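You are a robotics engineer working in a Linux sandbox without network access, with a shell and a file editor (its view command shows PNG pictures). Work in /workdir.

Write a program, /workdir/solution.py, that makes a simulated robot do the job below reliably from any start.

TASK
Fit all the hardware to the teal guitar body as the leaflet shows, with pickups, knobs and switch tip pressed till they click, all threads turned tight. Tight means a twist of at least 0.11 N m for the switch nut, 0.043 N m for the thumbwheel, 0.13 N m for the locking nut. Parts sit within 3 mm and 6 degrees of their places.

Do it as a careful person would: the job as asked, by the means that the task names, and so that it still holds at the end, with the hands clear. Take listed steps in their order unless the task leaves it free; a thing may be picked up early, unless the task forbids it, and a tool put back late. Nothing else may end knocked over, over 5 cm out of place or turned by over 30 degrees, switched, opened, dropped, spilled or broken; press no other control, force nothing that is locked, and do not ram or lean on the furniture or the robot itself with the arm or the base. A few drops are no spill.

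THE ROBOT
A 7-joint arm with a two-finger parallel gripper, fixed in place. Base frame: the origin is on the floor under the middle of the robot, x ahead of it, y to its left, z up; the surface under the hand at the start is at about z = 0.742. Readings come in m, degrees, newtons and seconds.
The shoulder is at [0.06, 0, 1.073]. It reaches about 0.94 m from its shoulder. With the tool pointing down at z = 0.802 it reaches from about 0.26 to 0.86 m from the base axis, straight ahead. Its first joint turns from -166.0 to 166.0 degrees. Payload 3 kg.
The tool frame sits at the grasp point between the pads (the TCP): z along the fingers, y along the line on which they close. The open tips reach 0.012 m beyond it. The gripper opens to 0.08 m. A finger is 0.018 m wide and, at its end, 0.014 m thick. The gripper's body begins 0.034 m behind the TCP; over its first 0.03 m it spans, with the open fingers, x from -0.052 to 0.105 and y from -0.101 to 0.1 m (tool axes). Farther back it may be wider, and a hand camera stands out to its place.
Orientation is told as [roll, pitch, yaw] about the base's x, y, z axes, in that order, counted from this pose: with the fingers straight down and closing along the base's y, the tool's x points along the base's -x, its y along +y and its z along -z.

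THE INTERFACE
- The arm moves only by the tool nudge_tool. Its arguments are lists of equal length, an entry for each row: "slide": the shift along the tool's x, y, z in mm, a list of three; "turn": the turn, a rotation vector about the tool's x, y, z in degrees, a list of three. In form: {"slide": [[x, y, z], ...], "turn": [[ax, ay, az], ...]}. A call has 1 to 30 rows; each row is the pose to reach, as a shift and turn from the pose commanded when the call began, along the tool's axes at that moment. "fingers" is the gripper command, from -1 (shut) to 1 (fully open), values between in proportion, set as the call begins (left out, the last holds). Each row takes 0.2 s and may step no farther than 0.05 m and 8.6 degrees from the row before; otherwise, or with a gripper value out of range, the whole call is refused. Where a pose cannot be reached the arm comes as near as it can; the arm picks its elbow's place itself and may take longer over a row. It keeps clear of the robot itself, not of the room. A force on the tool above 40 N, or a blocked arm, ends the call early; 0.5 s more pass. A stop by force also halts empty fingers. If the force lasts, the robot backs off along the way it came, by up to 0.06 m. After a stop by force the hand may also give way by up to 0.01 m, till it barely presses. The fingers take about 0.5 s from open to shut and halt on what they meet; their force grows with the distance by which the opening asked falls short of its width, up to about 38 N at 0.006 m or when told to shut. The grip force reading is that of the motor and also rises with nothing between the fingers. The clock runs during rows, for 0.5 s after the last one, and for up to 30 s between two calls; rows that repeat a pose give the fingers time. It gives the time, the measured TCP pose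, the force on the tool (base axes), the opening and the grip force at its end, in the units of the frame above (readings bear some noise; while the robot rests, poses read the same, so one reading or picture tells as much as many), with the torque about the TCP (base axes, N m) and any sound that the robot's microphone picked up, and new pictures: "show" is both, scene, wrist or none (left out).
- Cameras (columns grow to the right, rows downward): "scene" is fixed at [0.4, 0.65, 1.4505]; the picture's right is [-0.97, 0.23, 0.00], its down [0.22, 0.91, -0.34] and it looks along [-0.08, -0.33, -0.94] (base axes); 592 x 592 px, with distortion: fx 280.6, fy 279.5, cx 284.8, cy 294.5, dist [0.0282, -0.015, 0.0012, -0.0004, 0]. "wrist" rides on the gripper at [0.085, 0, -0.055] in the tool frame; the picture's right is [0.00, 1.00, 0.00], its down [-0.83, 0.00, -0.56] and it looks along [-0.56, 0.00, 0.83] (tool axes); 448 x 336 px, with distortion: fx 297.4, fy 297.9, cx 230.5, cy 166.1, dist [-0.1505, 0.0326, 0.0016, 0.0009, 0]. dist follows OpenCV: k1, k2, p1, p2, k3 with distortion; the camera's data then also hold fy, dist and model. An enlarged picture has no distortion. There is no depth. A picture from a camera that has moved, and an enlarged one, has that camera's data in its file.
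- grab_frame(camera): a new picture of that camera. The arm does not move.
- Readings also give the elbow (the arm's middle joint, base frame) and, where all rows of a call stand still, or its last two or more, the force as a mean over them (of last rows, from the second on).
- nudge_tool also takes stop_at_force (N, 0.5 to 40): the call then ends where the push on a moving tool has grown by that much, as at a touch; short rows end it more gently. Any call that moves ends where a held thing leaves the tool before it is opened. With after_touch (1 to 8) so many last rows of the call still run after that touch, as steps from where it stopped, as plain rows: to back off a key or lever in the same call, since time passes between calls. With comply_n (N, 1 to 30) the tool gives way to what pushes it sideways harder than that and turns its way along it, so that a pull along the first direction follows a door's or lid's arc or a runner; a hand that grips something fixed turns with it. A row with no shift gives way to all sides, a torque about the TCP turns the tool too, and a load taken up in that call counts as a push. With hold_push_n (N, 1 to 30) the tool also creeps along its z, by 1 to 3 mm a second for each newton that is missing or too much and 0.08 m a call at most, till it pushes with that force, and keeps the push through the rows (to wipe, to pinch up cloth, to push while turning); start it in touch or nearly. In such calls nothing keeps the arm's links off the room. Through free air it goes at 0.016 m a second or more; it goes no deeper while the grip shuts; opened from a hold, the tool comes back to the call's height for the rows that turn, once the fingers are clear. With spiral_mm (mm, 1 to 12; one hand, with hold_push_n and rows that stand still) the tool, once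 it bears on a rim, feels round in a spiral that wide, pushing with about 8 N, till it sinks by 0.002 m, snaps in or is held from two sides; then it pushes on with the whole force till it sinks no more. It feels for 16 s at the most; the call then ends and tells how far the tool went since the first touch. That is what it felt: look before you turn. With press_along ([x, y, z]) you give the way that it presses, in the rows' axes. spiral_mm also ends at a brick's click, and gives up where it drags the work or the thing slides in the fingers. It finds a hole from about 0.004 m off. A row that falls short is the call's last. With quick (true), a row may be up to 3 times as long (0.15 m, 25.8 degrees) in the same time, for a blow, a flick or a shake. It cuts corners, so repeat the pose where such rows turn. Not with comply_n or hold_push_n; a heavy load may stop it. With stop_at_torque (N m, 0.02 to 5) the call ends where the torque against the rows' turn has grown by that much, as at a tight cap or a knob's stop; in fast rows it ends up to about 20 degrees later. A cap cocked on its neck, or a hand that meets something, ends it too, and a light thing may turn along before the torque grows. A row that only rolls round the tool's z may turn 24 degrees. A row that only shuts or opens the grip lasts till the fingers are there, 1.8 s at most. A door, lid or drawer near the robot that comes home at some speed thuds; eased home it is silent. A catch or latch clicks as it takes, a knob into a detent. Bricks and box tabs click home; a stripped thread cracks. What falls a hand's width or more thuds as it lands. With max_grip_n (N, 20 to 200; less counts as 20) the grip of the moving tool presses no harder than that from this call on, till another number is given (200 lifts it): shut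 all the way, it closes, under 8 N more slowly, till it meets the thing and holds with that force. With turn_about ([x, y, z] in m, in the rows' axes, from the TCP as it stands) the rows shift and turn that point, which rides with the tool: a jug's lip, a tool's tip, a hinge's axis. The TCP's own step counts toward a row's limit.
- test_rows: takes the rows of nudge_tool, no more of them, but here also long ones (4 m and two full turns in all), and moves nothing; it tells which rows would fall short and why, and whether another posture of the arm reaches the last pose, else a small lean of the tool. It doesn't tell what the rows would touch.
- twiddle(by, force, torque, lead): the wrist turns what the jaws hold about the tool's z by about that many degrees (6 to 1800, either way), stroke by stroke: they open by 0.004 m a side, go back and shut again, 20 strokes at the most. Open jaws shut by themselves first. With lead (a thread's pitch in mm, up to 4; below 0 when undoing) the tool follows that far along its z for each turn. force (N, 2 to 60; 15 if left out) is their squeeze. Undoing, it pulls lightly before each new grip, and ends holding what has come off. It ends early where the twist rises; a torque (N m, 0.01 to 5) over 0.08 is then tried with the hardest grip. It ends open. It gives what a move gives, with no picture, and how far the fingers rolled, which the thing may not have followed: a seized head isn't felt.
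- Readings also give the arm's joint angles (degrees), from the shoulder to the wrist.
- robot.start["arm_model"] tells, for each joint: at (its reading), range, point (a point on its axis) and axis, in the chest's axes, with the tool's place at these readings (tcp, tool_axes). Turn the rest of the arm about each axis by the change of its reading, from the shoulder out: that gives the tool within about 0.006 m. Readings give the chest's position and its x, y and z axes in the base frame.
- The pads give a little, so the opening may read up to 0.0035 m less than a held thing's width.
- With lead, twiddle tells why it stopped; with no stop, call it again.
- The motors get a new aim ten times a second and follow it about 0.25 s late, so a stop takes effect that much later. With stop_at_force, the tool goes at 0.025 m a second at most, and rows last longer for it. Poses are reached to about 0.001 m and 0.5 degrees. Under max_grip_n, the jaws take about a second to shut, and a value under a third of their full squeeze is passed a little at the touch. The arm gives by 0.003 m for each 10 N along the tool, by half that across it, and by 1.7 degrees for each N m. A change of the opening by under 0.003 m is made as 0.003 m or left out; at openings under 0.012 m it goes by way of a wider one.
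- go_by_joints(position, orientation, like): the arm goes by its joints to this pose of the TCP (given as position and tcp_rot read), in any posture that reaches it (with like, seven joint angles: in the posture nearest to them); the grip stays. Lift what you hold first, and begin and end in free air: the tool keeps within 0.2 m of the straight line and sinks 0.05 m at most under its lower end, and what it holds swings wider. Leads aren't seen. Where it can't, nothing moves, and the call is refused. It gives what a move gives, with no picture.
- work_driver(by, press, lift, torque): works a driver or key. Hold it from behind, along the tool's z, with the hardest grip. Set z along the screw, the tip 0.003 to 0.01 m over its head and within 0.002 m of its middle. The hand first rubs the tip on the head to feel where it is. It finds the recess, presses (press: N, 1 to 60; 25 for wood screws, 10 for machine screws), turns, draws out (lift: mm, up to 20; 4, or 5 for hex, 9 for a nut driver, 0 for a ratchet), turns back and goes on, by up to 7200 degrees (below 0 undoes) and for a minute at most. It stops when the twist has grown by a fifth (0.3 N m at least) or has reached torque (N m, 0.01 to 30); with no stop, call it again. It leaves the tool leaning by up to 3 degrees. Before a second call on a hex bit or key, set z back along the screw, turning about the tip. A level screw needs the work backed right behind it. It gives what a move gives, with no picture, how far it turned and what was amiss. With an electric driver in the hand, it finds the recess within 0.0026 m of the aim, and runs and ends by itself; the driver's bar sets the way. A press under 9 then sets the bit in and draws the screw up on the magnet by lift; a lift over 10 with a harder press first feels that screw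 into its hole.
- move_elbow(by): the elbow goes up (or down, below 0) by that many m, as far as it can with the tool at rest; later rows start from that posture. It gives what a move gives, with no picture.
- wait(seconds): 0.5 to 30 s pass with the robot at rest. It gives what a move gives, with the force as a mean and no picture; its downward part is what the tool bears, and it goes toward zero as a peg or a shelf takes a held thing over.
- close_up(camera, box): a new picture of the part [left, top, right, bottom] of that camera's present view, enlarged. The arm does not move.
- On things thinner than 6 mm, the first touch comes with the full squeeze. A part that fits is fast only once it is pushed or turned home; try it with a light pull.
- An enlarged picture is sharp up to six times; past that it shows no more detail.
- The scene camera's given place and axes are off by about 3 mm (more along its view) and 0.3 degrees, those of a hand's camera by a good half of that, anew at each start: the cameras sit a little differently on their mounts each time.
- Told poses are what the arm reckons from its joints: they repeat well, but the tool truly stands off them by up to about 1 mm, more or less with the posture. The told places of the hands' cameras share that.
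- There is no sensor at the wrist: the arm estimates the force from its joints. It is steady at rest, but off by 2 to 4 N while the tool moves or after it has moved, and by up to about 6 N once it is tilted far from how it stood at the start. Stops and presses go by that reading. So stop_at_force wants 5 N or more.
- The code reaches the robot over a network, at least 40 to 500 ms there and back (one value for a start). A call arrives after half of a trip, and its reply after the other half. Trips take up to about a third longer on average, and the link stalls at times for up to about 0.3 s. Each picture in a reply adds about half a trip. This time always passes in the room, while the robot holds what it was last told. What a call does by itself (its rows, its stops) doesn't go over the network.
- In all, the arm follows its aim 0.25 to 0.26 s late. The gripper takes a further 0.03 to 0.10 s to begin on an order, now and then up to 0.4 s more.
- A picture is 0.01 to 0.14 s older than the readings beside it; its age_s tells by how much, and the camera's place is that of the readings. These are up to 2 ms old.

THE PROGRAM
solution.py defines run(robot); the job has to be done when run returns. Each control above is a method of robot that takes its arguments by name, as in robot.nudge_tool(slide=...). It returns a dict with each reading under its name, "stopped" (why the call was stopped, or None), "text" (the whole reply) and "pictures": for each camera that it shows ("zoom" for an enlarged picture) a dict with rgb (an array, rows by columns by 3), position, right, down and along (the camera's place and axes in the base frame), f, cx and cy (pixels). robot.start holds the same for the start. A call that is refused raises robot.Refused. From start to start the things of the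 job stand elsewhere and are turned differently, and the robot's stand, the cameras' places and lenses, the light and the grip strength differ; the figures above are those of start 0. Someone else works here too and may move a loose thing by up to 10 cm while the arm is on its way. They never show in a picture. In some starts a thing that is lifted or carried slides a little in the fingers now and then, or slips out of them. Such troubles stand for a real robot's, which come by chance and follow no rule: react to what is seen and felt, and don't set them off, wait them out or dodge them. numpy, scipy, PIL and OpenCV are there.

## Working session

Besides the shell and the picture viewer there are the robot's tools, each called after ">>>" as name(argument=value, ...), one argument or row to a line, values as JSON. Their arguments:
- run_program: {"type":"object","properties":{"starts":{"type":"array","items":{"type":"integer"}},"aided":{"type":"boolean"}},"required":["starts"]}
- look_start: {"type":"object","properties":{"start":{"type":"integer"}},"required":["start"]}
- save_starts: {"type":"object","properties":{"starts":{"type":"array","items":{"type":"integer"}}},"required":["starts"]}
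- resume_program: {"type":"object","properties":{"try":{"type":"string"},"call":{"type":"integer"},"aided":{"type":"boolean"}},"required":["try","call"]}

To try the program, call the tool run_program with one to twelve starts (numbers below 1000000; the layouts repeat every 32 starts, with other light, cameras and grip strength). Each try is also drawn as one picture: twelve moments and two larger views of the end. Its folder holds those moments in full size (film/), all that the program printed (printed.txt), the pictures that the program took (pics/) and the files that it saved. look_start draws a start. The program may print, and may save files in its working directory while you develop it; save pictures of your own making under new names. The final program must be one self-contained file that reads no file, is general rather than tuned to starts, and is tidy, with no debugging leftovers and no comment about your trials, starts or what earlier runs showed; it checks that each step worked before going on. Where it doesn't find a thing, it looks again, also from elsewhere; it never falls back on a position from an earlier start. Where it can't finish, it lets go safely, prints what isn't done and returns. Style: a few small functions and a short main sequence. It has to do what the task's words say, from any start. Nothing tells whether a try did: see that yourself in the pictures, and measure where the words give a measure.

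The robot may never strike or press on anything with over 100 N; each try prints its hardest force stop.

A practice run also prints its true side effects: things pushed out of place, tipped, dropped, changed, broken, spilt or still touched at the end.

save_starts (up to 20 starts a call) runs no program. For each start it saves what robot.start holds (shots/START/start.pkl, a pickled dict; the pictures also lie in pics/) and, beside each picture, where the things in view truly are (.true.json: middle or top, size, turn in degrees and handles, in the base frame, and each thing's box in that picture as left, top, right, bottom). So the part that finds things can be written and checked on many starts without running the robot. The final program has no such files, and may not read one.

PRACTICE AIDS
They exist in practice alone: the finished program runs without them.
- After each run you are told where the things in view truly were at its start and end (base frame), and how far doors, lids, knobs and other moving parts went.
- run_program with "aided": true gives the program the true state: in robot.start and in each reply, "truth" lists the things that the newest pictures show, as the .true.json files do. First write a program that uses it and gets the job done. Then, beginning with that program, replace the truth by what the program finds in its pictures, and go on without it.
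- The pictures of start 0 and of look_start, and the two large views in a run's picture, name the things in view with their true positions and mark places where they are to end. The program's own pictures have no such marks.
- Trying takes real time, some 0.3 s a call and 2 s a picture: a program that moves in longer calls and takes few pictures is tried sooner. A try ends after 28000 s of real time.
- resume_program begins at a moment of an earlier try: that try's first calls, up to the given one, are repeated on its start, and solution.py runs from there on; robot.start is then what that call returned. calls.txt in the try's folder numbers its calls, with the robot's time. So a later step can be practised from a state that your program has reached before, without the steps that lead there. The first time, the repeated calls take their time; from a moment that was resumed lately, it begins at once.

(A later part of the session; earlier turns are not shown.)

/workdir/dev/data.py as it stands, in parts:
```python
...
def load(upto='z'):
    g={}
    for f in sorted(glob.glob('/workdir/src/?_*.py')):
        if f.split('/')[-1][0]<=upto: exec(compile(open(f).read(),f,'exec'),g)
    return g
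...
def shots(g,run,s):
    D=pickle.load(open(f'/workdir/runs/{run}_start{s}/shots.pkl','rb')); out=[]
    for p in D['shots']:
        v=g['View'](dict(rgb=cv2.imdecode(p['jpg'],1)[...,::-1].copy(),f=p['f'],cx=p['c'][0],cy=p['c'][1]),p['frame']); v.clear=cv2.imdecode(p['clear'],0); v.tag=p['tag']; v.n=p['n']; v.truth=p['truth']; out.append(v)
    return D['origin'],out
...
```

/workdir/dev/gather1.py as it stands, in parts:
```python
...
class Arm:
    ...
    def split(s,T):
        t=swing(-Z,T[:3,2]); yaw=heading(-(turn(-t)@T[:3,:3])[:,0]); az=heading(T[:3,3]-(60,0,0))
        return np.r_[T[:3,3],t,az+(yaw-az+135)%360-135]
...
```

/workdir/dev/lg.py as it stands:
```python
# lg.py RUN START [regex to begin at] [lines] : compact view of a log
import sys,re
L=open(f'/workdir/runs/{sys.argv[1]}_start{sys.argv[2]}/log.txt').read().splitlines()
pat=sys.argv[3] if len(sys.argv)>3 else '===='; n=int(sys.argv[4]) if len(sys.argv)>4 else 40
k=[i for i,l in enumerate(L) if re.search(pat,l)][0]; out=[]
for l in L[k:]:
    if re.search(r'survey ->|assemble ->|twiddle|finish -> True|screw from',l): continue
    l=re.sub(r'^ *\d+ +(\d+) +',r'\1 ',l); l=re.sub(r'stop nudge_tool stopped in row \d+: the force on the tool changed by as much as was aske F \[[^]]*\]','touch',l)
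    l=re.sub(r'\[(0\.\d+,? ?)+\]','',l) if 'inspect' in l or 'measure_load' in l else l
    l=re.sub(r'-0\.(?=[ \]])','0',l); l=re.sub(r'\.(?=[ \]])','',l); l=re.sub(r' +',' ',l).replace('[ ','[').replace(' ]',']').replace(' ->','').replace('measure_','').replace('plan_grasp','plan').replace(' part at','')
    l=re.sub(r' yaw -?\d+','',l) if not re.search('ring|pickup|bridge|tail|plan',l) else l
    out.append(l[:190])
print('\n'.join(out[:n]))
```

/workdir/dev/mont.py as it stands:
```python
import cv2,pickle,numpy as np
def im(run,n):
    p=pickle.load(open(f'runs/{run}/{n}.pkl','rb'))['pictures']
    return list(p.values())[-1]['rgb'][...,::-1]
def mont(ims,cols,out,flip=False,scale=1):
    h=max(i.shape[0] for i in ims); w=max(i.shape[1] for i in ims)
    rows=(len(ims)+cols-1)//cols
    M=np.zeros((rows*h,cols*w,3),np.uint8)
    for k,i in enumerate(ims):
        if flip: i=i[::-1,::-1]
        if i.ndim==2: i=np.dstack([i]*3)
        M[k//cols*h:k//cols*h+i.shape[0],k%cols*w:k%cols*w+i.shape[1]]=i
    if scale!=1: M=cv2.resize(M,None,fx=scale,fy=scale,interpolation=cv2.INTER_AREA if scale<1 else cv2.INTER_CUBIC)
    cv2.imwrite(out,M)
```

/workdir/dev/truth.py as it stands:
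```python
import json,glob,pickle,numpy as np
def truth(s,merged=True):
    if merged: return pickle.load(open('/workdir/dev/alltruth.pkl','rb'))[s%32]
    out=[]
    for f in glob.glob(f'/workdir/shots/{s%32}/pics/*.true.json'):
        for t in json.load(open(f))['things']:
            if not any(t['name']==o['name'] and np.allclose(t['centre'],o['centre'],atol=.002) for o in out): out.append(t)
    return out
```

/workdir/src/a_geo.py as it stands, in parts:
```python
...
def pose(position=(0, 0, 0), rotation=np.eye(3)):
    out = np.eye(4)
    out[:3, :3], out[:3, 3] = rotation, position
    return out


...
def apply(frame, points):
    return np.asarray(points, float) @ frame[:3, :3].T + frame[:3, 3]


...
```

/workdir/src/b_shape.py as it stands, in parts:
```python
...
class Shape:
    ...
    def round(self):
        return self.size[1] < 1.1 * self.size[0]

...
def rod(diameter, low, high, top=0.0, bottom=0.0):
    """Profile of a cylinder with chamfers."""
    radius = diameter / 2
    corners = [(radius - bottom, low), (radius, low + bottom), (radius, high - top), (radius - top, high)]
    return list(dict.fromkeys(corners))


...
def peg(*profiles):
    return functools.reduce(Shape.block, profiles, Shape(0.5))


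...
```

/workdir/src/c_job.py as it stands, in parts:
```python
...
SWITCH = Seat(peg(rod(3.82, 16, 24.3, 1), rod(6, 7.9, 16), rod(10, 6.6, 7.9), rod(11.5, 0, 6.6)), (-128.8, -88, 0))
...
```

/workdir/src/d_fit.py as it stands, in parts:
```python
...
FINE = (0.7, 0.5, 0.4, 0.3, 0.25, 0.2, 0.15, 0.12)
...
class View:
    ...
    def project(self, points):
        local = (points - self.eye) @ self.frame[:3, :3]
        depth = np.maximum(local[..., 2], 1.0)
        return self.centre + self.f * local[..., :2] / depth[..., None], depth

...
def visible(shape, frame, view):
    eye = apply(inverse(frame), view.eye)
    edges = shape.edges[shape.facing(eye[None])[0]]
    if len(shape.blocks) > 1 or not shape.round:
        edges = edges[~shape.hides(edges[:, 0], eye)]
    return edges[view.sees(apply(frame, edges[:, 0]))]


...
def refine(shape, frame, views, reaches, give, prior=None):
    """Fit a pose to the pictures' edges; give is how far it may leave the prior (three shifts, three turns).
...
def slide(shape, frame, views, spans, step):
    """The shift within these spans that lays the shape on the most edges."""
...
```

```bash
cd /workdir; ls -t v | head -30; ls -t dev | head -12; cat dev/t28.py; cat dev/t27.py; cat dev/t13.py; cat dev/t21.py
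```

```text
a.png
b.png
c.png
left.png
right.png
body.png
leafz.png
leaf.png
m12.png
m8.png
m4.png
m0.png
st.py
t28.py
t27.py
t26.py
t25.py
dry.py
harness.py
t24.py
t23.py
t22.py
t21.py
bodies.pkl
from data import *
g=load(); globals().update(g)
o,V=shots(g,'020',22); kind=KINDS['bridge']; cast=np.array([.05,.01,.13]); r0=refine
def rf(shape,frame,*a,**k):
    s,f=r0(shape,frame,*a,**k)
    if np.linalg.norm(f[:2,3]-(283,220))<15: print('  from',frame[:3,3],round(angle(frame[:3,2],Z)),'->',round(s,2),f[:3,3],turn_vector(f[:3,:3]).round(),round(angle(f[:3,2],Z)),'low',Part('bridge',f,1).lowest.round(1))
    return s,f
g['refine']=rf
for n,c,G in surveys(V):
    if tuple(c)==(320,165):
        print(n); vol=Volume(G,c,160,TABLE); vol.find(kind,cast,3)
vs=vol.showing(kind.shape,pose((283,219.6,-37),turn(Z*82)))
print(r0(kind.shape,pose((283,219.6,-37),turn(Z*82)),vs,COARSE,FREE))
from data import *
g=load(); globals().update(g)
ims=[]
for s in (37,62,55,3,53,59,8,15,17,31,22,44):
    o,V=shots(g,'020',s); S=surveys(V); n,c,G=S[2]
    gr=min(G,key=lambda vs:abs(vs[0].eye[0]+320)+.3*vs[0].eye[1])
    for v in gr: v.clear[4:-4,4:-4]=1
    I=ortho(g,gr,(-330,190),160,-43,.8)
    for x in (-211,-437): cv2.line(I,(int((x+490)/.8),0),(int((x+490)/.8),400),(0,0,255),1)
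    for y in (168,331): cv2.line(I,(0,int((350-y)/.8)),(400,int((350-y)/.8)),(0,0,255),1)
    cv2.putText(I,str(s),(330,380),0,1,(0,255,0),2); ims.append(I)
cv2.imwrite('/workdir/v/a.png',np.vstack([np.hstack(ims[k:k+4]) for k in (0,4,8)]))
o,V=shots(g,'020',22); n,c,G=surveys(V)[1]; vol=Volume(G,c,160,TABLE); kind=KINDS['bridge']
cast=pickle.load(open('/workdir/runs/020_start22/shots.pkl','rb'))['looks'][0]['cast']; print(cast)
views=sum(G,[])
for lean in LONG_LEANS:
    for sc,f in list(vol.propose(kind.shape,lean,24)):
        if np.linalg.norm(f[:2,3]-(283,220))<15: print(lean,round(sc,2),f[:3,3],likeness(kind,[f],views,cast),[(v.colour(apply(f,kind.shape.inner))-cast).round(2).tolist() for v in vol.showing(kind.shape,f)] if lean==(0,0) else '')
print([(round(a,2),f[:3,3].round()) for a,f in vol.find(kind,cast,3)])
# planner on the true layouts
import time,types
from data import *
g=load(); globals().update(g)
B=pickle.load(open('/workdir/dev/bodies.pkl','rb'))
def fake(s):
    st=pickle.load(open(f'/workdir/shots/{s}/start.pkl','rb')); b=Bench(types.SimpleNamespace(start=st)); body=B[s].copy(); body[2,3]=784; b.arm.rebase(body); return b,body
def layout(s):
    b,body=fake(s)
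    for n,p,tilt,yaw in true_parts(g,s,body):
        if n in KINDS: b.loose.append(Part(n,pose(p,turn(Z*yaw)@turn(Y*tilt if KINDS[n].shape.round or tilt>20 else X*0)),1))
    order=[st.name for st in STEPS]; b.loose.sort(key=lambda p:order.index(p.name)); return b
if __name__=='__main__':
  for s in map(int,sys.argv[1:]):
    b=layout(s); out=[]
    for part in list(b.loose):
        t=time.time()
        try: tool,op=plan_grasp(b,part)
        except Trouble: out.append(f'{part.name} FAIL'); continue
        t=time.time()-t; G=inverse(tool)@part.frame; hand=apply(tool,np.r_[PALM,finger_points(op-9,op)]); d=b.relief(part).depths(hand)
        h=Part(part.name,in_fingers(part,tool),1); b.loose.remove(part)
        mis=np.linalg.norm(turn_vector(h.frame[:3,:3].T@G[:3,:3]))
        if d[1]>0.5 or t>3 or mis>13 or angle(tool[:3,2],-Z)>35 or (not held_plainly(h) and 'ring' in part.name): out.append(f'{part.name}({part.tilt:.0f}) L{angle(tool[:3,2],-Z):.0f} H{angle(G[:3,2],-Z):.0f} m{mis:.0f} x{G[0,3]:.0f} w{op:.0f} d{d.round()[:2]} {t:.0f}s')
    if out: print(s,*out,sep='; ')
from t13 import *
for s in map(int,sys.argv[1:]):
    b=layout(s); out=[]
    for part in list(b.loose):
        t=time.time(); c,tool,op=plan_grasp(b,part); t=time.time()-t
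        if c>75:
            d=b.relief(part).depths(apply(tool,np.r_[PALM,finger_points(op-9,op)])).round() if tool is not None else ''
            out.append(f'{part.name}({part.tilt:.0f}){part.frame[:3,3].round().astype(int)} c{c:.0f} {d} {t:.0f}s')
        b.loose.remove(part)
    if out: print(s,*out,sep='; ',flush=True)
```

View /workdir/start0/pics/000_scene.png

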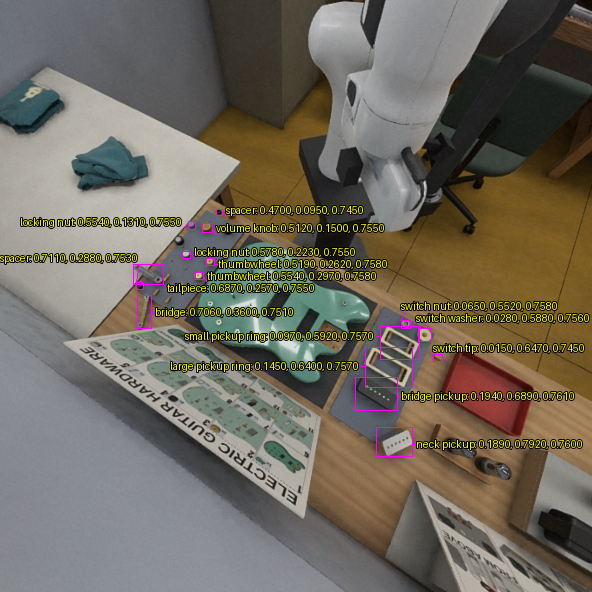

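```bash
cd /workdir; for f in t23 t24 t25 t26; do echo "# $f"; cat dev/$f.py; done; cat dev/st.py; ls shots | tr '\n' ' '; python3 - <<'E'
import json,glob
d=json.load(open(glob.glob('/workdir/shots/3/pics/*scene*.true.json')[0]))
T=d['things'] if isinstance(d,dict) else d
print([t['name'] for t in T]); print(T[0])
E
```

```text
# t23
from data import *
import time,types
g=load(); globals().update(g)
ims=[]
for s in (1,9,14):
    o,V=shots(g,'016',s); S=surveys(V); n,c,G=S[3]
    b=types.SimpleNamespace(boards={}); vs=sum(G,[])
    guesses = [slide(BOARD, pose(BOARD_SPOTS[1], turn(Z * yaw)), vs, (60, 60, 0), 2.5) for yaw in range(-15, 16, 3)]
    sup, fr = best(refine(BOARD, guess, vs, (3, 2) + COARSE, FLAT) for guess in guesses); print(sup,fr[:3,3],heading(fr[:3,0]))
    I=ortho(g,S[2][2][1]+G[1],(-320,30),230,-35.5,.8)
    for p in apply(fr,BOARD.points): cv2.circle(I,(int((p[0]+320+230)/.8),int((30+230-p[1])/.8)),1,(0,0,255),-1)
    ims.append(I)
cv2.imwrite('/workdir/v/a.png',np.hstack(ims))
# t24
from data import *
g=load(); globals().update(g)
for s in (1,14):
    o,V=shots(g,'016',s); S=surveys(V); n,c,G=S[3]
    R=Volume(G,c,160,TABLE).ridges()
    for name,xs,ys in (('tray wall',(-445,-405),(-140,-40)),('rack end',(-455,-425),(55,95)),('mat',(-215,-195),(-140,100))):
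        m=(R[:,0]>xs[0])&(R[:,0]<xs[1])&(R[:,1]>ys[0])&(R[:,1]<ys[1])
        print(s,name,collections.Counter((int(round(x/2)*2),int(z)) for x,y,z in R[m]).most_common(7))
    for name,xs,ys in (('tray y',(-475,-445),(-180,10)),('rack y',(-470,-445),(20,130)),('mat y',(-200,-165),(-165,-135))):
        m=(R[:,0]>xs[0])&(R[:,0]<xs[1])&(R[:,1]>ys[0])&(R[:,1]<ys[1])
        print(s,name,collections.Counter((int(round(y/2)*2),int(z)) for x,y,z in R[m]).most_common(7))
# t25
from data import *
g=load(); globals().update(g)
ims=[]
for s in (3,8,55,62):
    o,V=shots(g,'020',s); last=None
    for v in V:
        T=v.truth['things'] if isinstance(v.truth,dict) else v.truth
        row=[(t['name'],apply(inverse(o),np.array(t['centre'])*1000).round(1).tolist(),t.get('tilt')) for t in T if 'centre' in t and np.linalg.norm(apply(inverse(o),np.array(t['centre'])*1000)[:2]-(-128.8,-88))<12]
        if row and str(row)!=last and any('tip' in r[0] or 'toggle' in r[0] for r in row): print(s,v.n,row)
        last=str(row)
    vs=[v for v in V if 'switch' in str(v.tag[0:1]) and any(t[0]=='finish' for t in v.tag)]
    ims+= [v.rgb[::-1,::-1,::-1] for v in (vs[0],vs[-1])]
print({t['name'] for v in V for t in (v.truth['things'] if isinstance(v.truth,dict) else v.truth)})
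print([t for t in T if 'tip' in t['name']])
ims=[cv2.resize(i,(400,int(400*i.shape[0]/i.shape[1]))) for i in ims]; h=max(i.shape[0] for i in ims); ims=[np.pad(i,((0,h-i.shape[0]),(0,0),(0,0))) for i in ims]
cv2.imwrite('/workdir/v/a.png',np.vstack([np.hstack(ims[0::2]),np.hstack(ims[1::2])]))
# t26
from data import *
g=load(); globals().update(g)
lever=peg(rod(3.82, 16, 24.3, 1), rod(6, 9.5, 16))
for s in (3,8,55,62,37,44):
    o,V=shots(g,'020',s)
    for what,sel in (('bare',lambda v:'washer' in str(v.tag[0:1]) and any(t[0]=='measure_seat' for t in v.tag)),('nut on',lambda v:'switch nut' in str(v.tag[0:1]) and any(t[0]=='finish' for t in v.tag))):
        vs=[v for v in V if sel(v)][-2:]
        gs=slide(lever,pose(SWITCH.spot),vs,(3,3,5),.5); sup,f=refine(lever,gs,vs,FINE,(3,3,3,.1,.1,.1)); print(s,what,round(sup,2),f[:3,3],end=' | ')
    print()
# stats of inspections and final tilts from aided logs
import re,glob,sys,collections,numpy as np
real=collections.defaultdict(list); fake=collections.defaultdict(list); fin=collections.defaultdict(list)
for f in [f for r in sys.argv[1:] for f in glob.glob(f'/workdir/runs/{r}_start*/log.txt')]:
    L=open(f).read().splitlines()
    for i,l in enumerate(L):
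        m=re.search(r'inspect -> (.*?) (True|False) score ([\d.]+) (\[.*?\]) \[(.*?)\] tilt (\d+) yaw \S+ \[(no truth|(.*?) err \[(.*?)\] tilt (\d+))',l)
        if not m or m[4]=='[]': continue
        ok=m[8]==m[1] and np.linalg.norm(np.array(m[9].split(),float))<4
        (real if ok else fake)[m[1]].append(float(m[3]))
        if ok and i+1<len(L) and 'finish -> True' in L[i+1]: fin[m[1]].append((int(m[10]),int(m[6]),float(m[5].split()[2])))
for n in real:
    F=np.array(fin[n]); print(f'{n:14s} real',np.sort(real[n])[:4],'fake',np.sort(fake[n])[::-1][:4],'| true tilt max',F[:,0].max(),'seen',F[:,1].max(),'z',F[:,2].min(),np.median(F[:,2]),F[:,2].max())
0 1 10 11 12 13 14 15 16 17 18 19 2 20 21 22 23 24 25 26 27 28 29 3 30 31 4 5 6 7 8 9 ['small pickup ring', 'large pickup ring', 'bridge', 'tailpiece', 'spacer', 'spacer', 'neck pickup', 'bridge pickup', 'thumbwheel', 'locking nut', 'thumbwheel', 'locking nut', 'volume knob', 'tone knob', 'volume knob', 'tone knob']
{'name': 'small pickup ring', 'centre': [0.063, 0.6, 0.757], 'size': [0.044, 0.084, 0.005], 'yaw': 40.0, 'tilt': 0, 'foot_top_z': [0.755, 0.76], 'box': [249, 352, 263, 362]}
```

```bash
cd /workdir/dev; python3 st.py 019 020; for s in 37 3 53 8 15 31 44 55; do echo "-- $s"; python3 lg.py 020 $s '==== switch tip' 60 | sed -n '1,/==== volume/p' | grep -E "load|lower|press|inspect|heard|stop|spiral" | tail -8 | cut -c1-170; done
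```

```text
bridge         real [0.44 0.44 0.45 0.47] fake [0.32 0.31 0.3  0.25] | true tilt max 0.0 seen 0.0 z 14.0 14.5 15.1
thumbwheel     real [0.38 0.41 0.42 0.42] fake [] | true tilt max 0.0 seen 1.0 z 5.1 5.9 6.8
spacer         real [0.46 0.46 0.47 0.47] fake [0.2  0.19 0.19 0.19] | true tilt max 180.0 seen 0.0 z 4.5 5.4 5.9
tailpiece      real [0.41 0.42 0.44 0.45] fake [] | true tilt max 0.0 seen 2.0 z 17.3 17.9 18.6
locking nut    real [0.31 0.33 0.35 0.35] fake [0.17 0.14 0.13 0.13] | true tilt max 0.0 seen 1.0 z 24.9 25.5 26.3
bridge pickup  real [0.59 0.6  0.6  0.6 ] fake [] | true tilt max 0.0 seen 0.0 z -3.1 -2.3499999999999996 -2.0
neck pickup    real [0.38 0.43 0.46 0.47] fake [0.32 0.31 0.31 0.29] | true tilt max 0.0 seen 0.0 z -3.1 -2.4 -1.3
large ring     real [0.54 0.62 0.63 0.63] fake [] | true tilt max 0.0 seen 0.0 z 2.5 3.2 3.9
small ring     real [0.53 0.55 0.55 0.56] fake [] | true tilt max 0.0 seen 0.0 z 2.4 3.3 4.2
washer         real [0.37 0.37 0.38 0.39] fake [] | true tilt max 0.0 seen 1.0 z 1.3 1.8 2.7
switch nut     real [0.42 0.45 0.45 0.46] fake [] | true tilt max 0.0 seen 1.0 z 5.0 5.7 6.1
switch tip     real [0.3  0.32 0.39 0.39] fake [] | true tilt max 5.0 seen 5.0 z 24.5 25.2 27.4
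volume knob    real [0.42 0.45 0.45 0.45] fake [0.57 0.53 0.51 0.49] | true tilt max 0.0 seen 0.0 z 10.4 11.1 11.9
tone knob      real [0.55 0.57 0.6  0.61] fake [0.76 0.69 0.69 0.68] | true tilt max 0.0 seen 1.0 z 10.4 11.4 11.9
-- 37
812 load [0 0 10.9] axis [0 0.2 0] was [0.1 0 10.9] w 9.5 [switch tip err [0.1 -0.3 -0.3] tilt 0]
815 stop touch at [-129.1 -88.9 44.2]
816 stop touch at [-129 -88.9 37.9]
816 lower True w 9.5 [-129 -88.8 27] tilt 0 place [-128.9 -89 -0.3]
817 heard snap
817 stop touch at [-129 -88.6 33.8]
817 press None tool [-129 -88.6 33.8] w 9.7 [-129 -88.5 22.9] tilt 0
823 inspect switch tip True score 0.51 [-128.6 -89.6 25.2] tilt 5 [switch tip err [0 0.3 -0.3] tilt 5]
-- 3
740 stop touch at [63 -99.6 15.7]
746 inspect switch tip True score 0.39 [69.6 -99.6 9.7] tilt 0 [switch tip err [0 0.4 0.6] tilt 0]
753 load [0.6 0 11] axis [-0.1 0.1 0] was [1 0 11.2] w 9.5 [switch tip err [-0.3 0.6 0.3] tilt 0]
756 stop touch at [-127.4 -88.8 43.6]
757 heard snap
758 lower True w 9.5 [-127.4 -89.4 25.3] tilt 0 place [-127.6 -89.1 0.2]
758 press None tool [-127.4 -88.8 36.3] w 9.5 [-127.4 -89.4 25.3] tilt 0
765 inspect switch tip True score 0.49 [-127.4 -89.8 25.5] tilt 1 [switch tip err [-0.4 -0.5 0.4] tilt 1]
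-- 53
847 load [-0.6 0 10.9] axis [0.1 0.2 0] was [-0.3 0 11.1] w 9.6 [switch tip err [1 0.1 0.4] tilt 0]
850 stop touch at [-128.6 -88.7 44.2]
851 stop touch at [-128.1 -89.1 38.5]
851 lower True w 9.6 [-128 -88.4 27.6] tilt 0 place [-128.2 -88.5 -0.3]
852 heard snap
852 stop touch at [-128.1 -88.9 35.6]
852 press None tool [-128.1 -88.9 35.6] w 9.6 [-128 -88.2 24.7] tilt 0
858 inspect switch tip True score 0.55 [-127.9 -88.9 24.9] tilt 3 [switch tip err [1 0.2 -0.4] tilt 3]
-- 8
658 stop touch at [80.2 -104.3 16.4]
666 inspect switch tip True score 0.46 [76 -101.5 8.6] tilt 0 [switch tip err tilt 0]
673 load [0.6 -0.1 11] axis [0.1 0.3 0] was [0.2 0 11.4] w 9.5 [switch tip err [0.4 -0.1 0.7] tilt 0]
676 stop touch at [-127.4 -88.7 44.1]
677 heard snap
678 lower True w 9.5 [-127.1 -89.6 24.5] tilt 0 place [-127.6 -89.3 -0.9]
678 press None tool [-127.2 -89 35.5] w 9.5 [-127.1 -89.6 24.5] tilt 0
685 inspect switch tip True score 0.52 [-127 -89.6 24.8] tilt 4 [switch tip err [0.1 0 -0.1] tilt 4]
-- 15
645 stop touch at [81.3 -102.7 15.4]
651 inspect switch tip True score 0.30 [73.7 -100.3 9.5] tilt 0 [switch tip err tilt 0]
658 load [-0.2 -0.1 11.1] axis [0 0.2 0] was [0 0 11] w 9.3 [switch tip err [-0.2 0.3 -0.7] tilt 0]
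661 stop touch at [-128.2 -87.8 43]
662 heard snap
663 lower True w 9.3 [-128.1 -87.7 24.7] tilt 0 place [-128.3 -87.4 -0.2]
663 press None tool [-128.2 -88 35.8] w 9.3 [-128.1 -87.7 24.7] tilt 0
670 inspect switch tip True score 0.56 [-127.8 -87.9 25] tilt 2 [switch tip err tilt 2]
-- 31
672 stop touch at [82.1 -102.4 14.4]
678 inspect switch tip True score 0.49 [74.9 -100.3 8.3] tilt 0 [switch tip err [-0.6 0.7 0.9] tilt 0]
685 load [0.1 0 11] axis [-0.1 -0.1 0] was [0.1 0 10.8] w 9.3 [switch tip err [0.1 0 -0.5] tilt 0]
688 stop touch at [-128.1 -89.7 41.8]
689 heard snap
690 lower True w 9.3 [-128.2 -89.6 24.1] tilt 0 place [-128.3 -89.5 -0.9]
690 press None tool [-128.2 -89.5 35.1] w 9.3 [-128.2 -89.6 24.1] tilt 0
697 inspect switch tip True score 0.49 [-128.3 -90.2 24.5] tilt 0 [switch tip err [-0.2 0.3 1] tilt 0]
-- 44
761 stop touch at [81.5 -102.3 15.4]
767 inspect switch tip True score 0.39 [74 -100.3 9] tilt 0 [switch tip err [0.7 -0.6 0.6] tilt 0]
775 load [0.2 -0.1 11] axis [1.4 -0.2 0] was [0.3 0 11.1] w 9.4 [switch tip err [0.6 -0.5 0.7] tilt 1]
778 stop touch at [-128.6 -88.5 44.7]
779 heard snap
780 lower True w 9.4 [-128.8 -88.8 25] tilt 0 place [-128.9 -88.2 -0.7]
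780 press None tool [-128.7 -88.6 36.1] w 9.4 [-128.8 -88.8 25] tilt 0
787 inspect switch tip True score 0.51 [-128.4 -88.5 25] tilt 0 [switch tip err [1.2 0.6 0.7] tilt 0]
-- 55
703 inspect switch tip True score 0.49 [75.6 -100.8 8.8] tilt 0 [switch tip err [-0.2 0.4 0.8] tilt 0]
710 load [-0.4 0 12.8] axis [-0.2 0.4 0] was [-0.1 0 11.3] w 9.2 [switch tip err [-0.8 0.3 0] tilt 0]
713 stop touch at [-129.9 -89.3 45.7]
714 heard snap
714 stop touch at [-129.8 -89.5 39.5]
714 lower True w 9.2 [-129.7 -89 26.7] tilt 0 place [-129.6 -88.4 -0.3]
714 press None tool [-129.8 -89.5 39.5] w 9.2 [-129.7 -89 26.7] tilt 0
722 inspect switch tip True score 0.56 [-129.7 -89.3 27.4] tilt 1 [switch tip err [-1.2 -0.2 0.4] tilt 1]
```

```bash
cd /workdir/dev; cat > t29.py <<'E'
from data import *
g=load(); globals().update(g)
import re
for f in sorted(glob.glob('/workdir/runs/01[6-9]_start*/shots.pkl')+glob.glob('/workdir/runs/020_start*/shots.pkl')):
    try: D=pickle.load(open(f,'rb'))
    except Exception as e: continue
    for l in D.get('looks') or []:
        if l['name']=='switch tip' and 'frame' in l and l['frame'][2,3]>20 and l['ok']: print(f.split('/')[3],l['frame'][:3,3].round(1),np.degrees(l['frame'][:2,2]).round(1),l['truth'])
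E
python3 t29.py
```

```text
017_start23 [-127.9  -88.6   27.7] [-0.4  2.6] [switch tip err [ 0.5 -0.1 -0.9] tilt 2 yaw -36]
017_start30 [-129.   -88.1   24.6] [-0.2  0.5] [switch tip err [ 0.8 -0.2  0.4] tilt 1 yaw -119]
017_start7 [-128.3  -88.2   24.5] [-0.1  1.9] [switch tip err [-0.2  0.2  0.6] tilt 2 yaw 6]
020_start15 [-127.8  -87.9   25. ] [-0.2  2.3] [switch tip err [0.2 0.3 0.2] tilt 2 yaw -18]
020_start22 [-127.4  -88.3   25.6] [ 1.4 -0.1] [switch tip err [ 0.9  0.6 -0.3] tilt 1 yaw 170]
020_start3 [-127.4  -89.8   25.5] [0.1 1. ] [switch tip err [-0.4 -0.5  0.4] tilt 1 yaw -10]
020_start31 [-128.3  -90.2   24.5] [0.3 0.2] [switch tip err [-0.2  0.3  1. ] tilt 0 yaw -44]
020_start37 [-128.6  -89.6   25.2] [-0.6  5. ] [switch tip err [-0.   0.3 -0.3] tilt 5 yaw 86]
020_start44 [-128.4  -88.5   25. ] [-0.1  0.1] [switch tip err [1.2 0.6 0.7] tilt 0 yaw 16]
020_start53 [-127.9  -88.9   24.9] [-0.5  2.8] [switch tip err [ 1.   0.2 -0.4] tilt 3 yaw 80]
020_start55 [-129.7  -89.3   27.4] [-0.5  1.3] [switch tip err [-1.2 -0.2  0.4] tilt 1 yaw -21]
020_start59 [-127.8  -89.3   25.3] [ 0.6 -0.2] [switch tip err [ 0. -0. -0.] tilt 1 yaw -177]
020_start62 [-127.5  -89.1   27.1] [-0.1  2. ] [switch tip err [-0.3  0.1 -0.5] tilt 2 yaw -19]
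020_start8 [-127.   -89.6   24.8] [-0.3  4.2] [switch tip err [ 0.1  0.  -0.1] tilt 4 yaw -52]
```

```bash
cd /workdir/dev; cat > t30.py <<'E'
from data import *
g=load(); globals().update(g)
lever=peg(rod(3.82, 16, 24.3, 1), rod(6, 9.5, 16)); top=peg(rod(3.82, 16.5, 24.3, 1)); base=peg(rod(11.5, 0, 6.6))
ims=[]
for s in (3,8,55,62,37,44,31,53,15):
    o,V=shots(g,'020',s); print(s,end=' ')
    for what,sel in (('bare',lambda v:'washer' in str(v.tag[0:1]) and any(t[0]=='measure_seat' for t in v.tag)),('nut on',lambda v:'switch nut' in str(v.tag[0:1]) and any(t[0]=='finish' for t in v.tag))):
        vs=[v for v in V if sel(v)][-2:]
        for sh in ((SWITCH.shape,lever,base) if what=='bare' else (lever,)):
            gs=slide(sh,pose(SWITCH.spot),vs,(3.5,3.5,1.5),.7); sup,f=refine(sh,gs,vs,FINE,(3,3,1,.1,.1,.1)); print(what,round(sup,2),f[:3,3].round(1),end=' | ')
        if s==37:
            print([v.eye.round() for v in vs])
            for v in vs:
                I=cv2.resize(v.rgb[...,::-1],None,fx=1.5,fy=1.5)
                for p in (v.project(apply(f,visible(lever,f,v)[:,0]))[0]+.5)*1.5-.5: cv2.circle(I,(int(p[0]*8+.5),int(p[1]*8+.5)),5,(0,0,255),-1,cv2.LINE_AA,3)
                ims.append(I[::-1,::-1])
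    print()
h=max(i.shape[0] for i in ims); cv2.imwrite('/workdir/v/a.png',np.hstack([np.pad(i,((0,h-i.shape[0]),(0,0),(0,0))) for i in ims]))
E
python3 t30.py
```

```text
3 bare 0.38 [-127.6  -89.1    0.2] | bare 0.47 [-127.5  -89.2    0.4] | bare 0.33 [-127.1  -89.6    2.2] | nut on 0.44 [-127.6  -90.1    0.6] | 
8 bare 0.39 [-127.5  -89.3   -0.9] | bare 0.49 [-127.4  -89.6   -0.4] | bare 0.36 [-127.1  -89.7    1. ] | nut on 0.46 [-127.1  -90.2   -0.1] | 
55 bare 0.4 [-129.7  -88.4   -0.4] | bare 0.5 [-129.6  -88.6   -0. ] | bare 0.35 [-129.3  -88.7    1.3] | nut on 0.49 [-129.8  -89.4    0.1] | 
62 bare 0.37 [-128.   -89.1   -0.2] | bare 0.46 [-127.8  -89.3    0.1] | bare 0.32 [-127.6  -89.6    1.7] | nut on 0.41 [-127.7  -89.4    0. ] | 
37 bare 0.38 [-128.9  -89.    -0.3] | bare 0.48 [-128.7  -89.1   -0. ] | bare 0.34 [-128.4  -89.4    1.6] | [array([-44., -89., 141.]), array([-130., -172.,  142.])]
nut on 0.45 [-128.6  -90.1    0.4] | [array([-129., -175.,  135.]), array([-43., -90., 135.])]

44 bare 0.39 [-128.9  -88.2   -0.7] | bare 0.48 [-128.8  -88.3   -0.4] | bare 0.34 [-128.3  -88.8    1.8] | nut on 0.44 [-128.6  -88.8    0.3] | 
31 bare 0.39 [-128.4  -89.5   -0.9] | bare 0.48 [-128.3  -89.5   -0.9] | bare 0.35 [-127.9  -89.9    1.2] | nut on 0.47 [-128.4  -90.2   -0.4] | 
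53 bare 0.4 [-128.2  -88.5   -0.3] | bare 0.5 [-128.1  -88.7   -0. ] | bare 0.34 [-127.7  -89.1    2. ] | nut on 0.45 [-127.8  -89.     0.2] | 
15 bare 0.39 [-128.3  -87.4   -0.1] | bare 0.49 [-128.2  -87.6    0.2] | bare 0.33 [-127.8  -88.     1.9] | nut on 0.48 [-127.8  -88.4    0.4] | 
```

View /workdir/v/a.png

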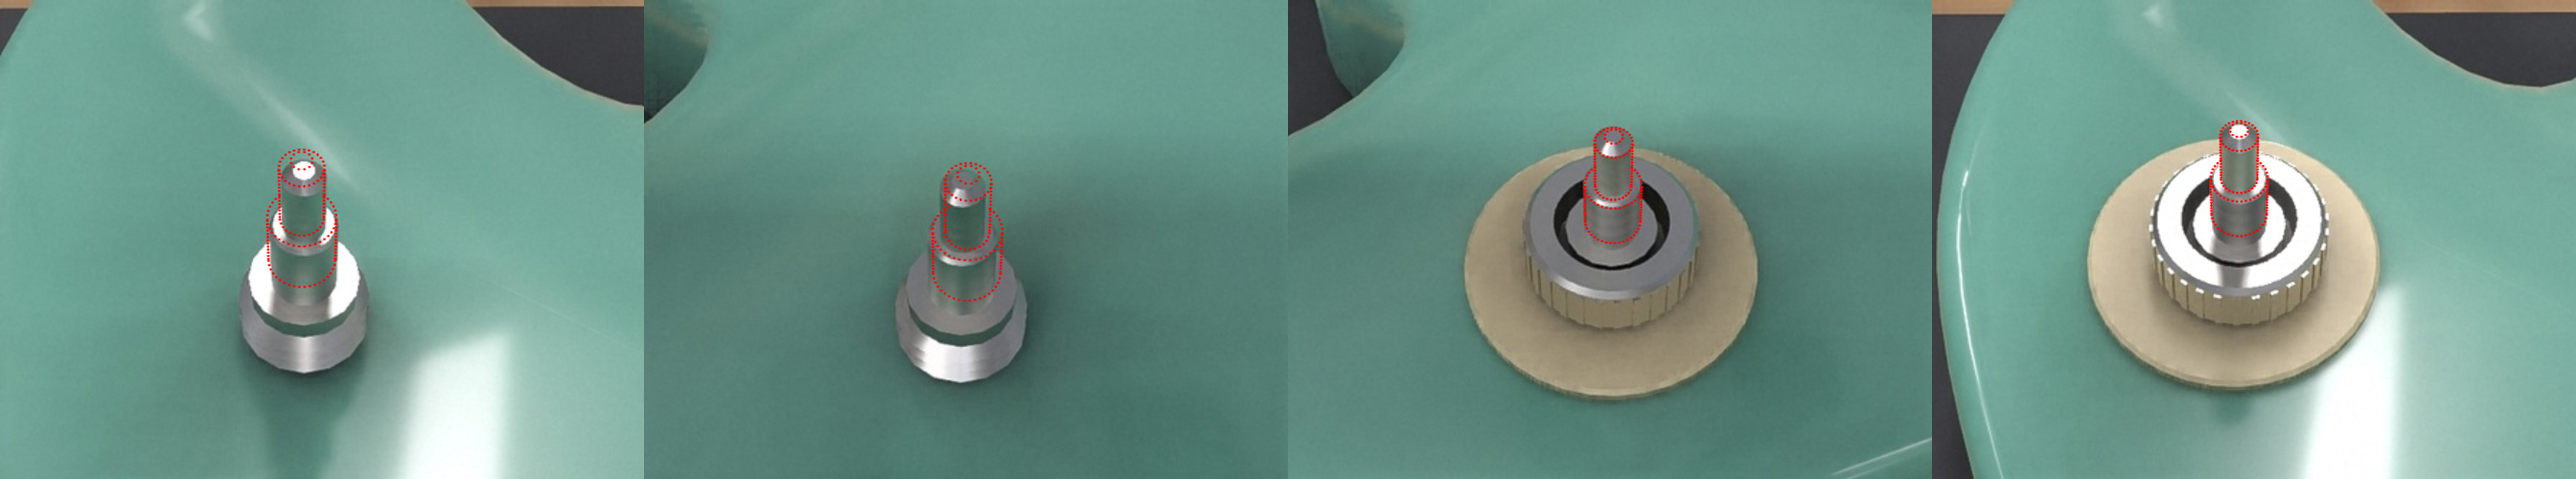

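```bash
cd /workdir/dev; python3 lg.py 020 17 '==== neck pickup' 400 | grep -vE "inspect .* False|^[0-9]+ survey" | cut -c1-165 | head -75
```

```text
1822 assemble ==== neck pickup (-74.7, 0, 0)
1826 seat (-74.7, 0, 0) off [0.8 -0.4 -0.4].2 [0.86]
1832 inspect neck pickup True score 0.53 [-356.1 263.7 -31] tilt 0 yaw 83 [neck pickup err [0.1 -0.1 -0.1] tilt 0 yaw 83]
1832 plan cost 204 lean 36 yaw 143 open 52 [-8.5 9.2 17] axis [-25.4 24.9 0] depths [2.7 2.7 2.7] reach -17
1832 drag [-356.1 263.7 -31] tilt 0
1832 touch_down [-381.7 224.2 -3.4] lean 24 depths [0 0 0] reach -29
1835 stop touch at [-381 224.9 -3.3]
1835 touch_down True
1839 drag [-345 220 -31] tilt 0
1843 inspect neck pickup True score 0.55 [-345.7 227.6 -31] tilt 0 yaw 82 [neck pickup err [-0.2 -0.2 0] tilt 0 yaw 82]
1843 plan cost 49 lean 18 yaw 172 open 38 [0 2.3 17] axis [-18 0 0] depths [0 0 0] reach -29
1848 pick True shut 31.0 w 30.9 [-345.4 229.9 4.7] tilt 18
1848 set_down 
1849 heard thud
1849 stop stopped in row 9: the held thing left the tool; the commanded pose is at [-184.4 100.9 129]
1849 travel MISSED [72.9 -100 60.5] at [-184.4 100.9 129] joints [47.7, 22.2, 20.5, 117.9, -24.6, 33.5, -44.0]
1878 unwind [1.3, 13.1, 43.0, 128.1, -13.1, 43.1, 9.0] [41.1, 9.5, 3.0, 128.5, -0.6, 41.9, 0.5]
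1900 unwind [78.8, 11.8, -35.0, 127.9, 10.1, 43.2, -7.1] [42.1, 9.5, 1.9, 128.5, -0.2, 42.0, 0.2]
1931 unwind [-23.2, 25.2, 68.8, 126.8, -31.9, 48.1, 22.2] [41.4, 9.5, 2.6, 128.5, -0.5, 42.0, 0.2]
1992 inspect neck pickup True score 0.48 [-312.8 168.3 -27] tilt 162 yaw -95 [neck pickup err [0.1 -0.2 0] tilt 162 yaw 85]
1992 plan cost 17 lean 9 yaw 175 open 38 [0 1.1 17] axis [171 0 0] depths [0 0 0] reach -23
1997 pick True shut 29.7 w 29.7 [-312.7 169.3 7.2] tilt 170
1997 set_down 
2000 load [-0.5 0.6 17.3] axis [171.7 -0.1 0] was [-0.2 0 17.2] w 29.7 [neck pickup err tilt 172 yaw 90]
2001 stop stopped in row 3: the force on the tool passed its limit at 41 N (the at [73.3 -95.4 57.4]
2002 stop touch at [73.2 -96 47.3]
2006 unwind [-3.8, 14.4, 48.2, 128.1, -15.9, 43.3, 11.2] [41.2, 9.6, 2.8, 128.3, -0.5, 42.2, 0.2]
2012 inspect neck pickup True score 0.66 [73.7 -97.3 28.4] tilt 172 yaw -90 [neck pickup err [0 -0.6 -0.6] tilt 172 yaw 90]
2012 topple 
2012 touch_down [73.7 -114.9 55.3] lean 0 depths [0 0 0] reach 6
2015 stop touch at [73.7 -115.1 52.7]
2015 touch_down True
2049 inspect neck pickup True score 0.54 [73.8 -99.5 28.1] tilt 172 yaw -90 [neck pickup err tilt 172 yaw 90]
2049 topple 
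2049 touch_down [73.9 -117.1 55] lean 0 depths [0 0 0] reach 8
2052 stop touch at [73.7 -117.2 52.4]
2052 touch_down True
2060 inspect neck pickup True score 0.48 [73.9 -101.5 27.8] tilt 171 yaw -90 [neck pickup err [0.2 -0.6 -0.2] tilt 171 yaw 90]
2060 topple 
2060 touch_down [73.8 -118.9 55] lean 0 depths [0 0 0] reach 10
2063 stop touch at [73.5 -119 52.1]
2063 touch_down True
2071 inspect neck pickup True score 0.49 [74 -101.5 27.7] tilt 171 yaw -90 [neck pickup err [0.3 -0.5 -0.3] tilt 171 yaw 90]
2071 topple 
2071 touch_down [73.9 -118.8 54.9] lean 0 depths [0 0 0] reach 10
2074 stop touch at [73.7 -118.4 52.1]
2074 touch_down True
2075 Traceback (most recent call last):
 File "solution.py", line 1637, in run
 try: _run(Dog(robot,LIMIT,3500))
 ~~~~^^^^^^^^^^^^^^^^^^^^^^^
 File "solution.py", line 1531, in run
 assemble(bench, step)
 ~~~~~~~~^^^^^^^^^^^^^
 File "solution.py", line 1650, in some
 try: inner(b,s)
 ~~~~~^^^^^
 File "solution.py", line 1591, in w
 try: r=fn(*a,**k)
 ~~^^^^^^^^
 File "solution.py", line 1501, in assemble
 part, clicks = fetch(bench, step.name), arm.clicks
 ~~~~~^^^^^^^^^^^^^^^^^^
 File "solution.py", line 1381, in fetch
 topple(bench, part)
 ~~~~~~^^^^^^^^^^^^^
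 File "solution.py", line 1591, in w
 try: r=fn(*a,**k)
 ~~^^^^^^^^
 File "solution.py", line 1370, in topple
 arm.move(*(shifted(arm.tool, turn(axis * tip) @ lever - lever - Z) for tip in range(0, 61, 10)), pace=3)
 ~~~~~~~~^^^^^^^^^^^^^^^^^^^^^^^^^^^^^^^^^^^^^^^^^^^^^^^^^^^^^^^^^^^^^^^^^^^^^^^^^^^^^^^^^^^^^^^^^^^^^^^^
 File "solution.py", line 721, in move
 self.rows([self.tool])
 ~~~~~~~~~^^^^^^^^^^^^^
```

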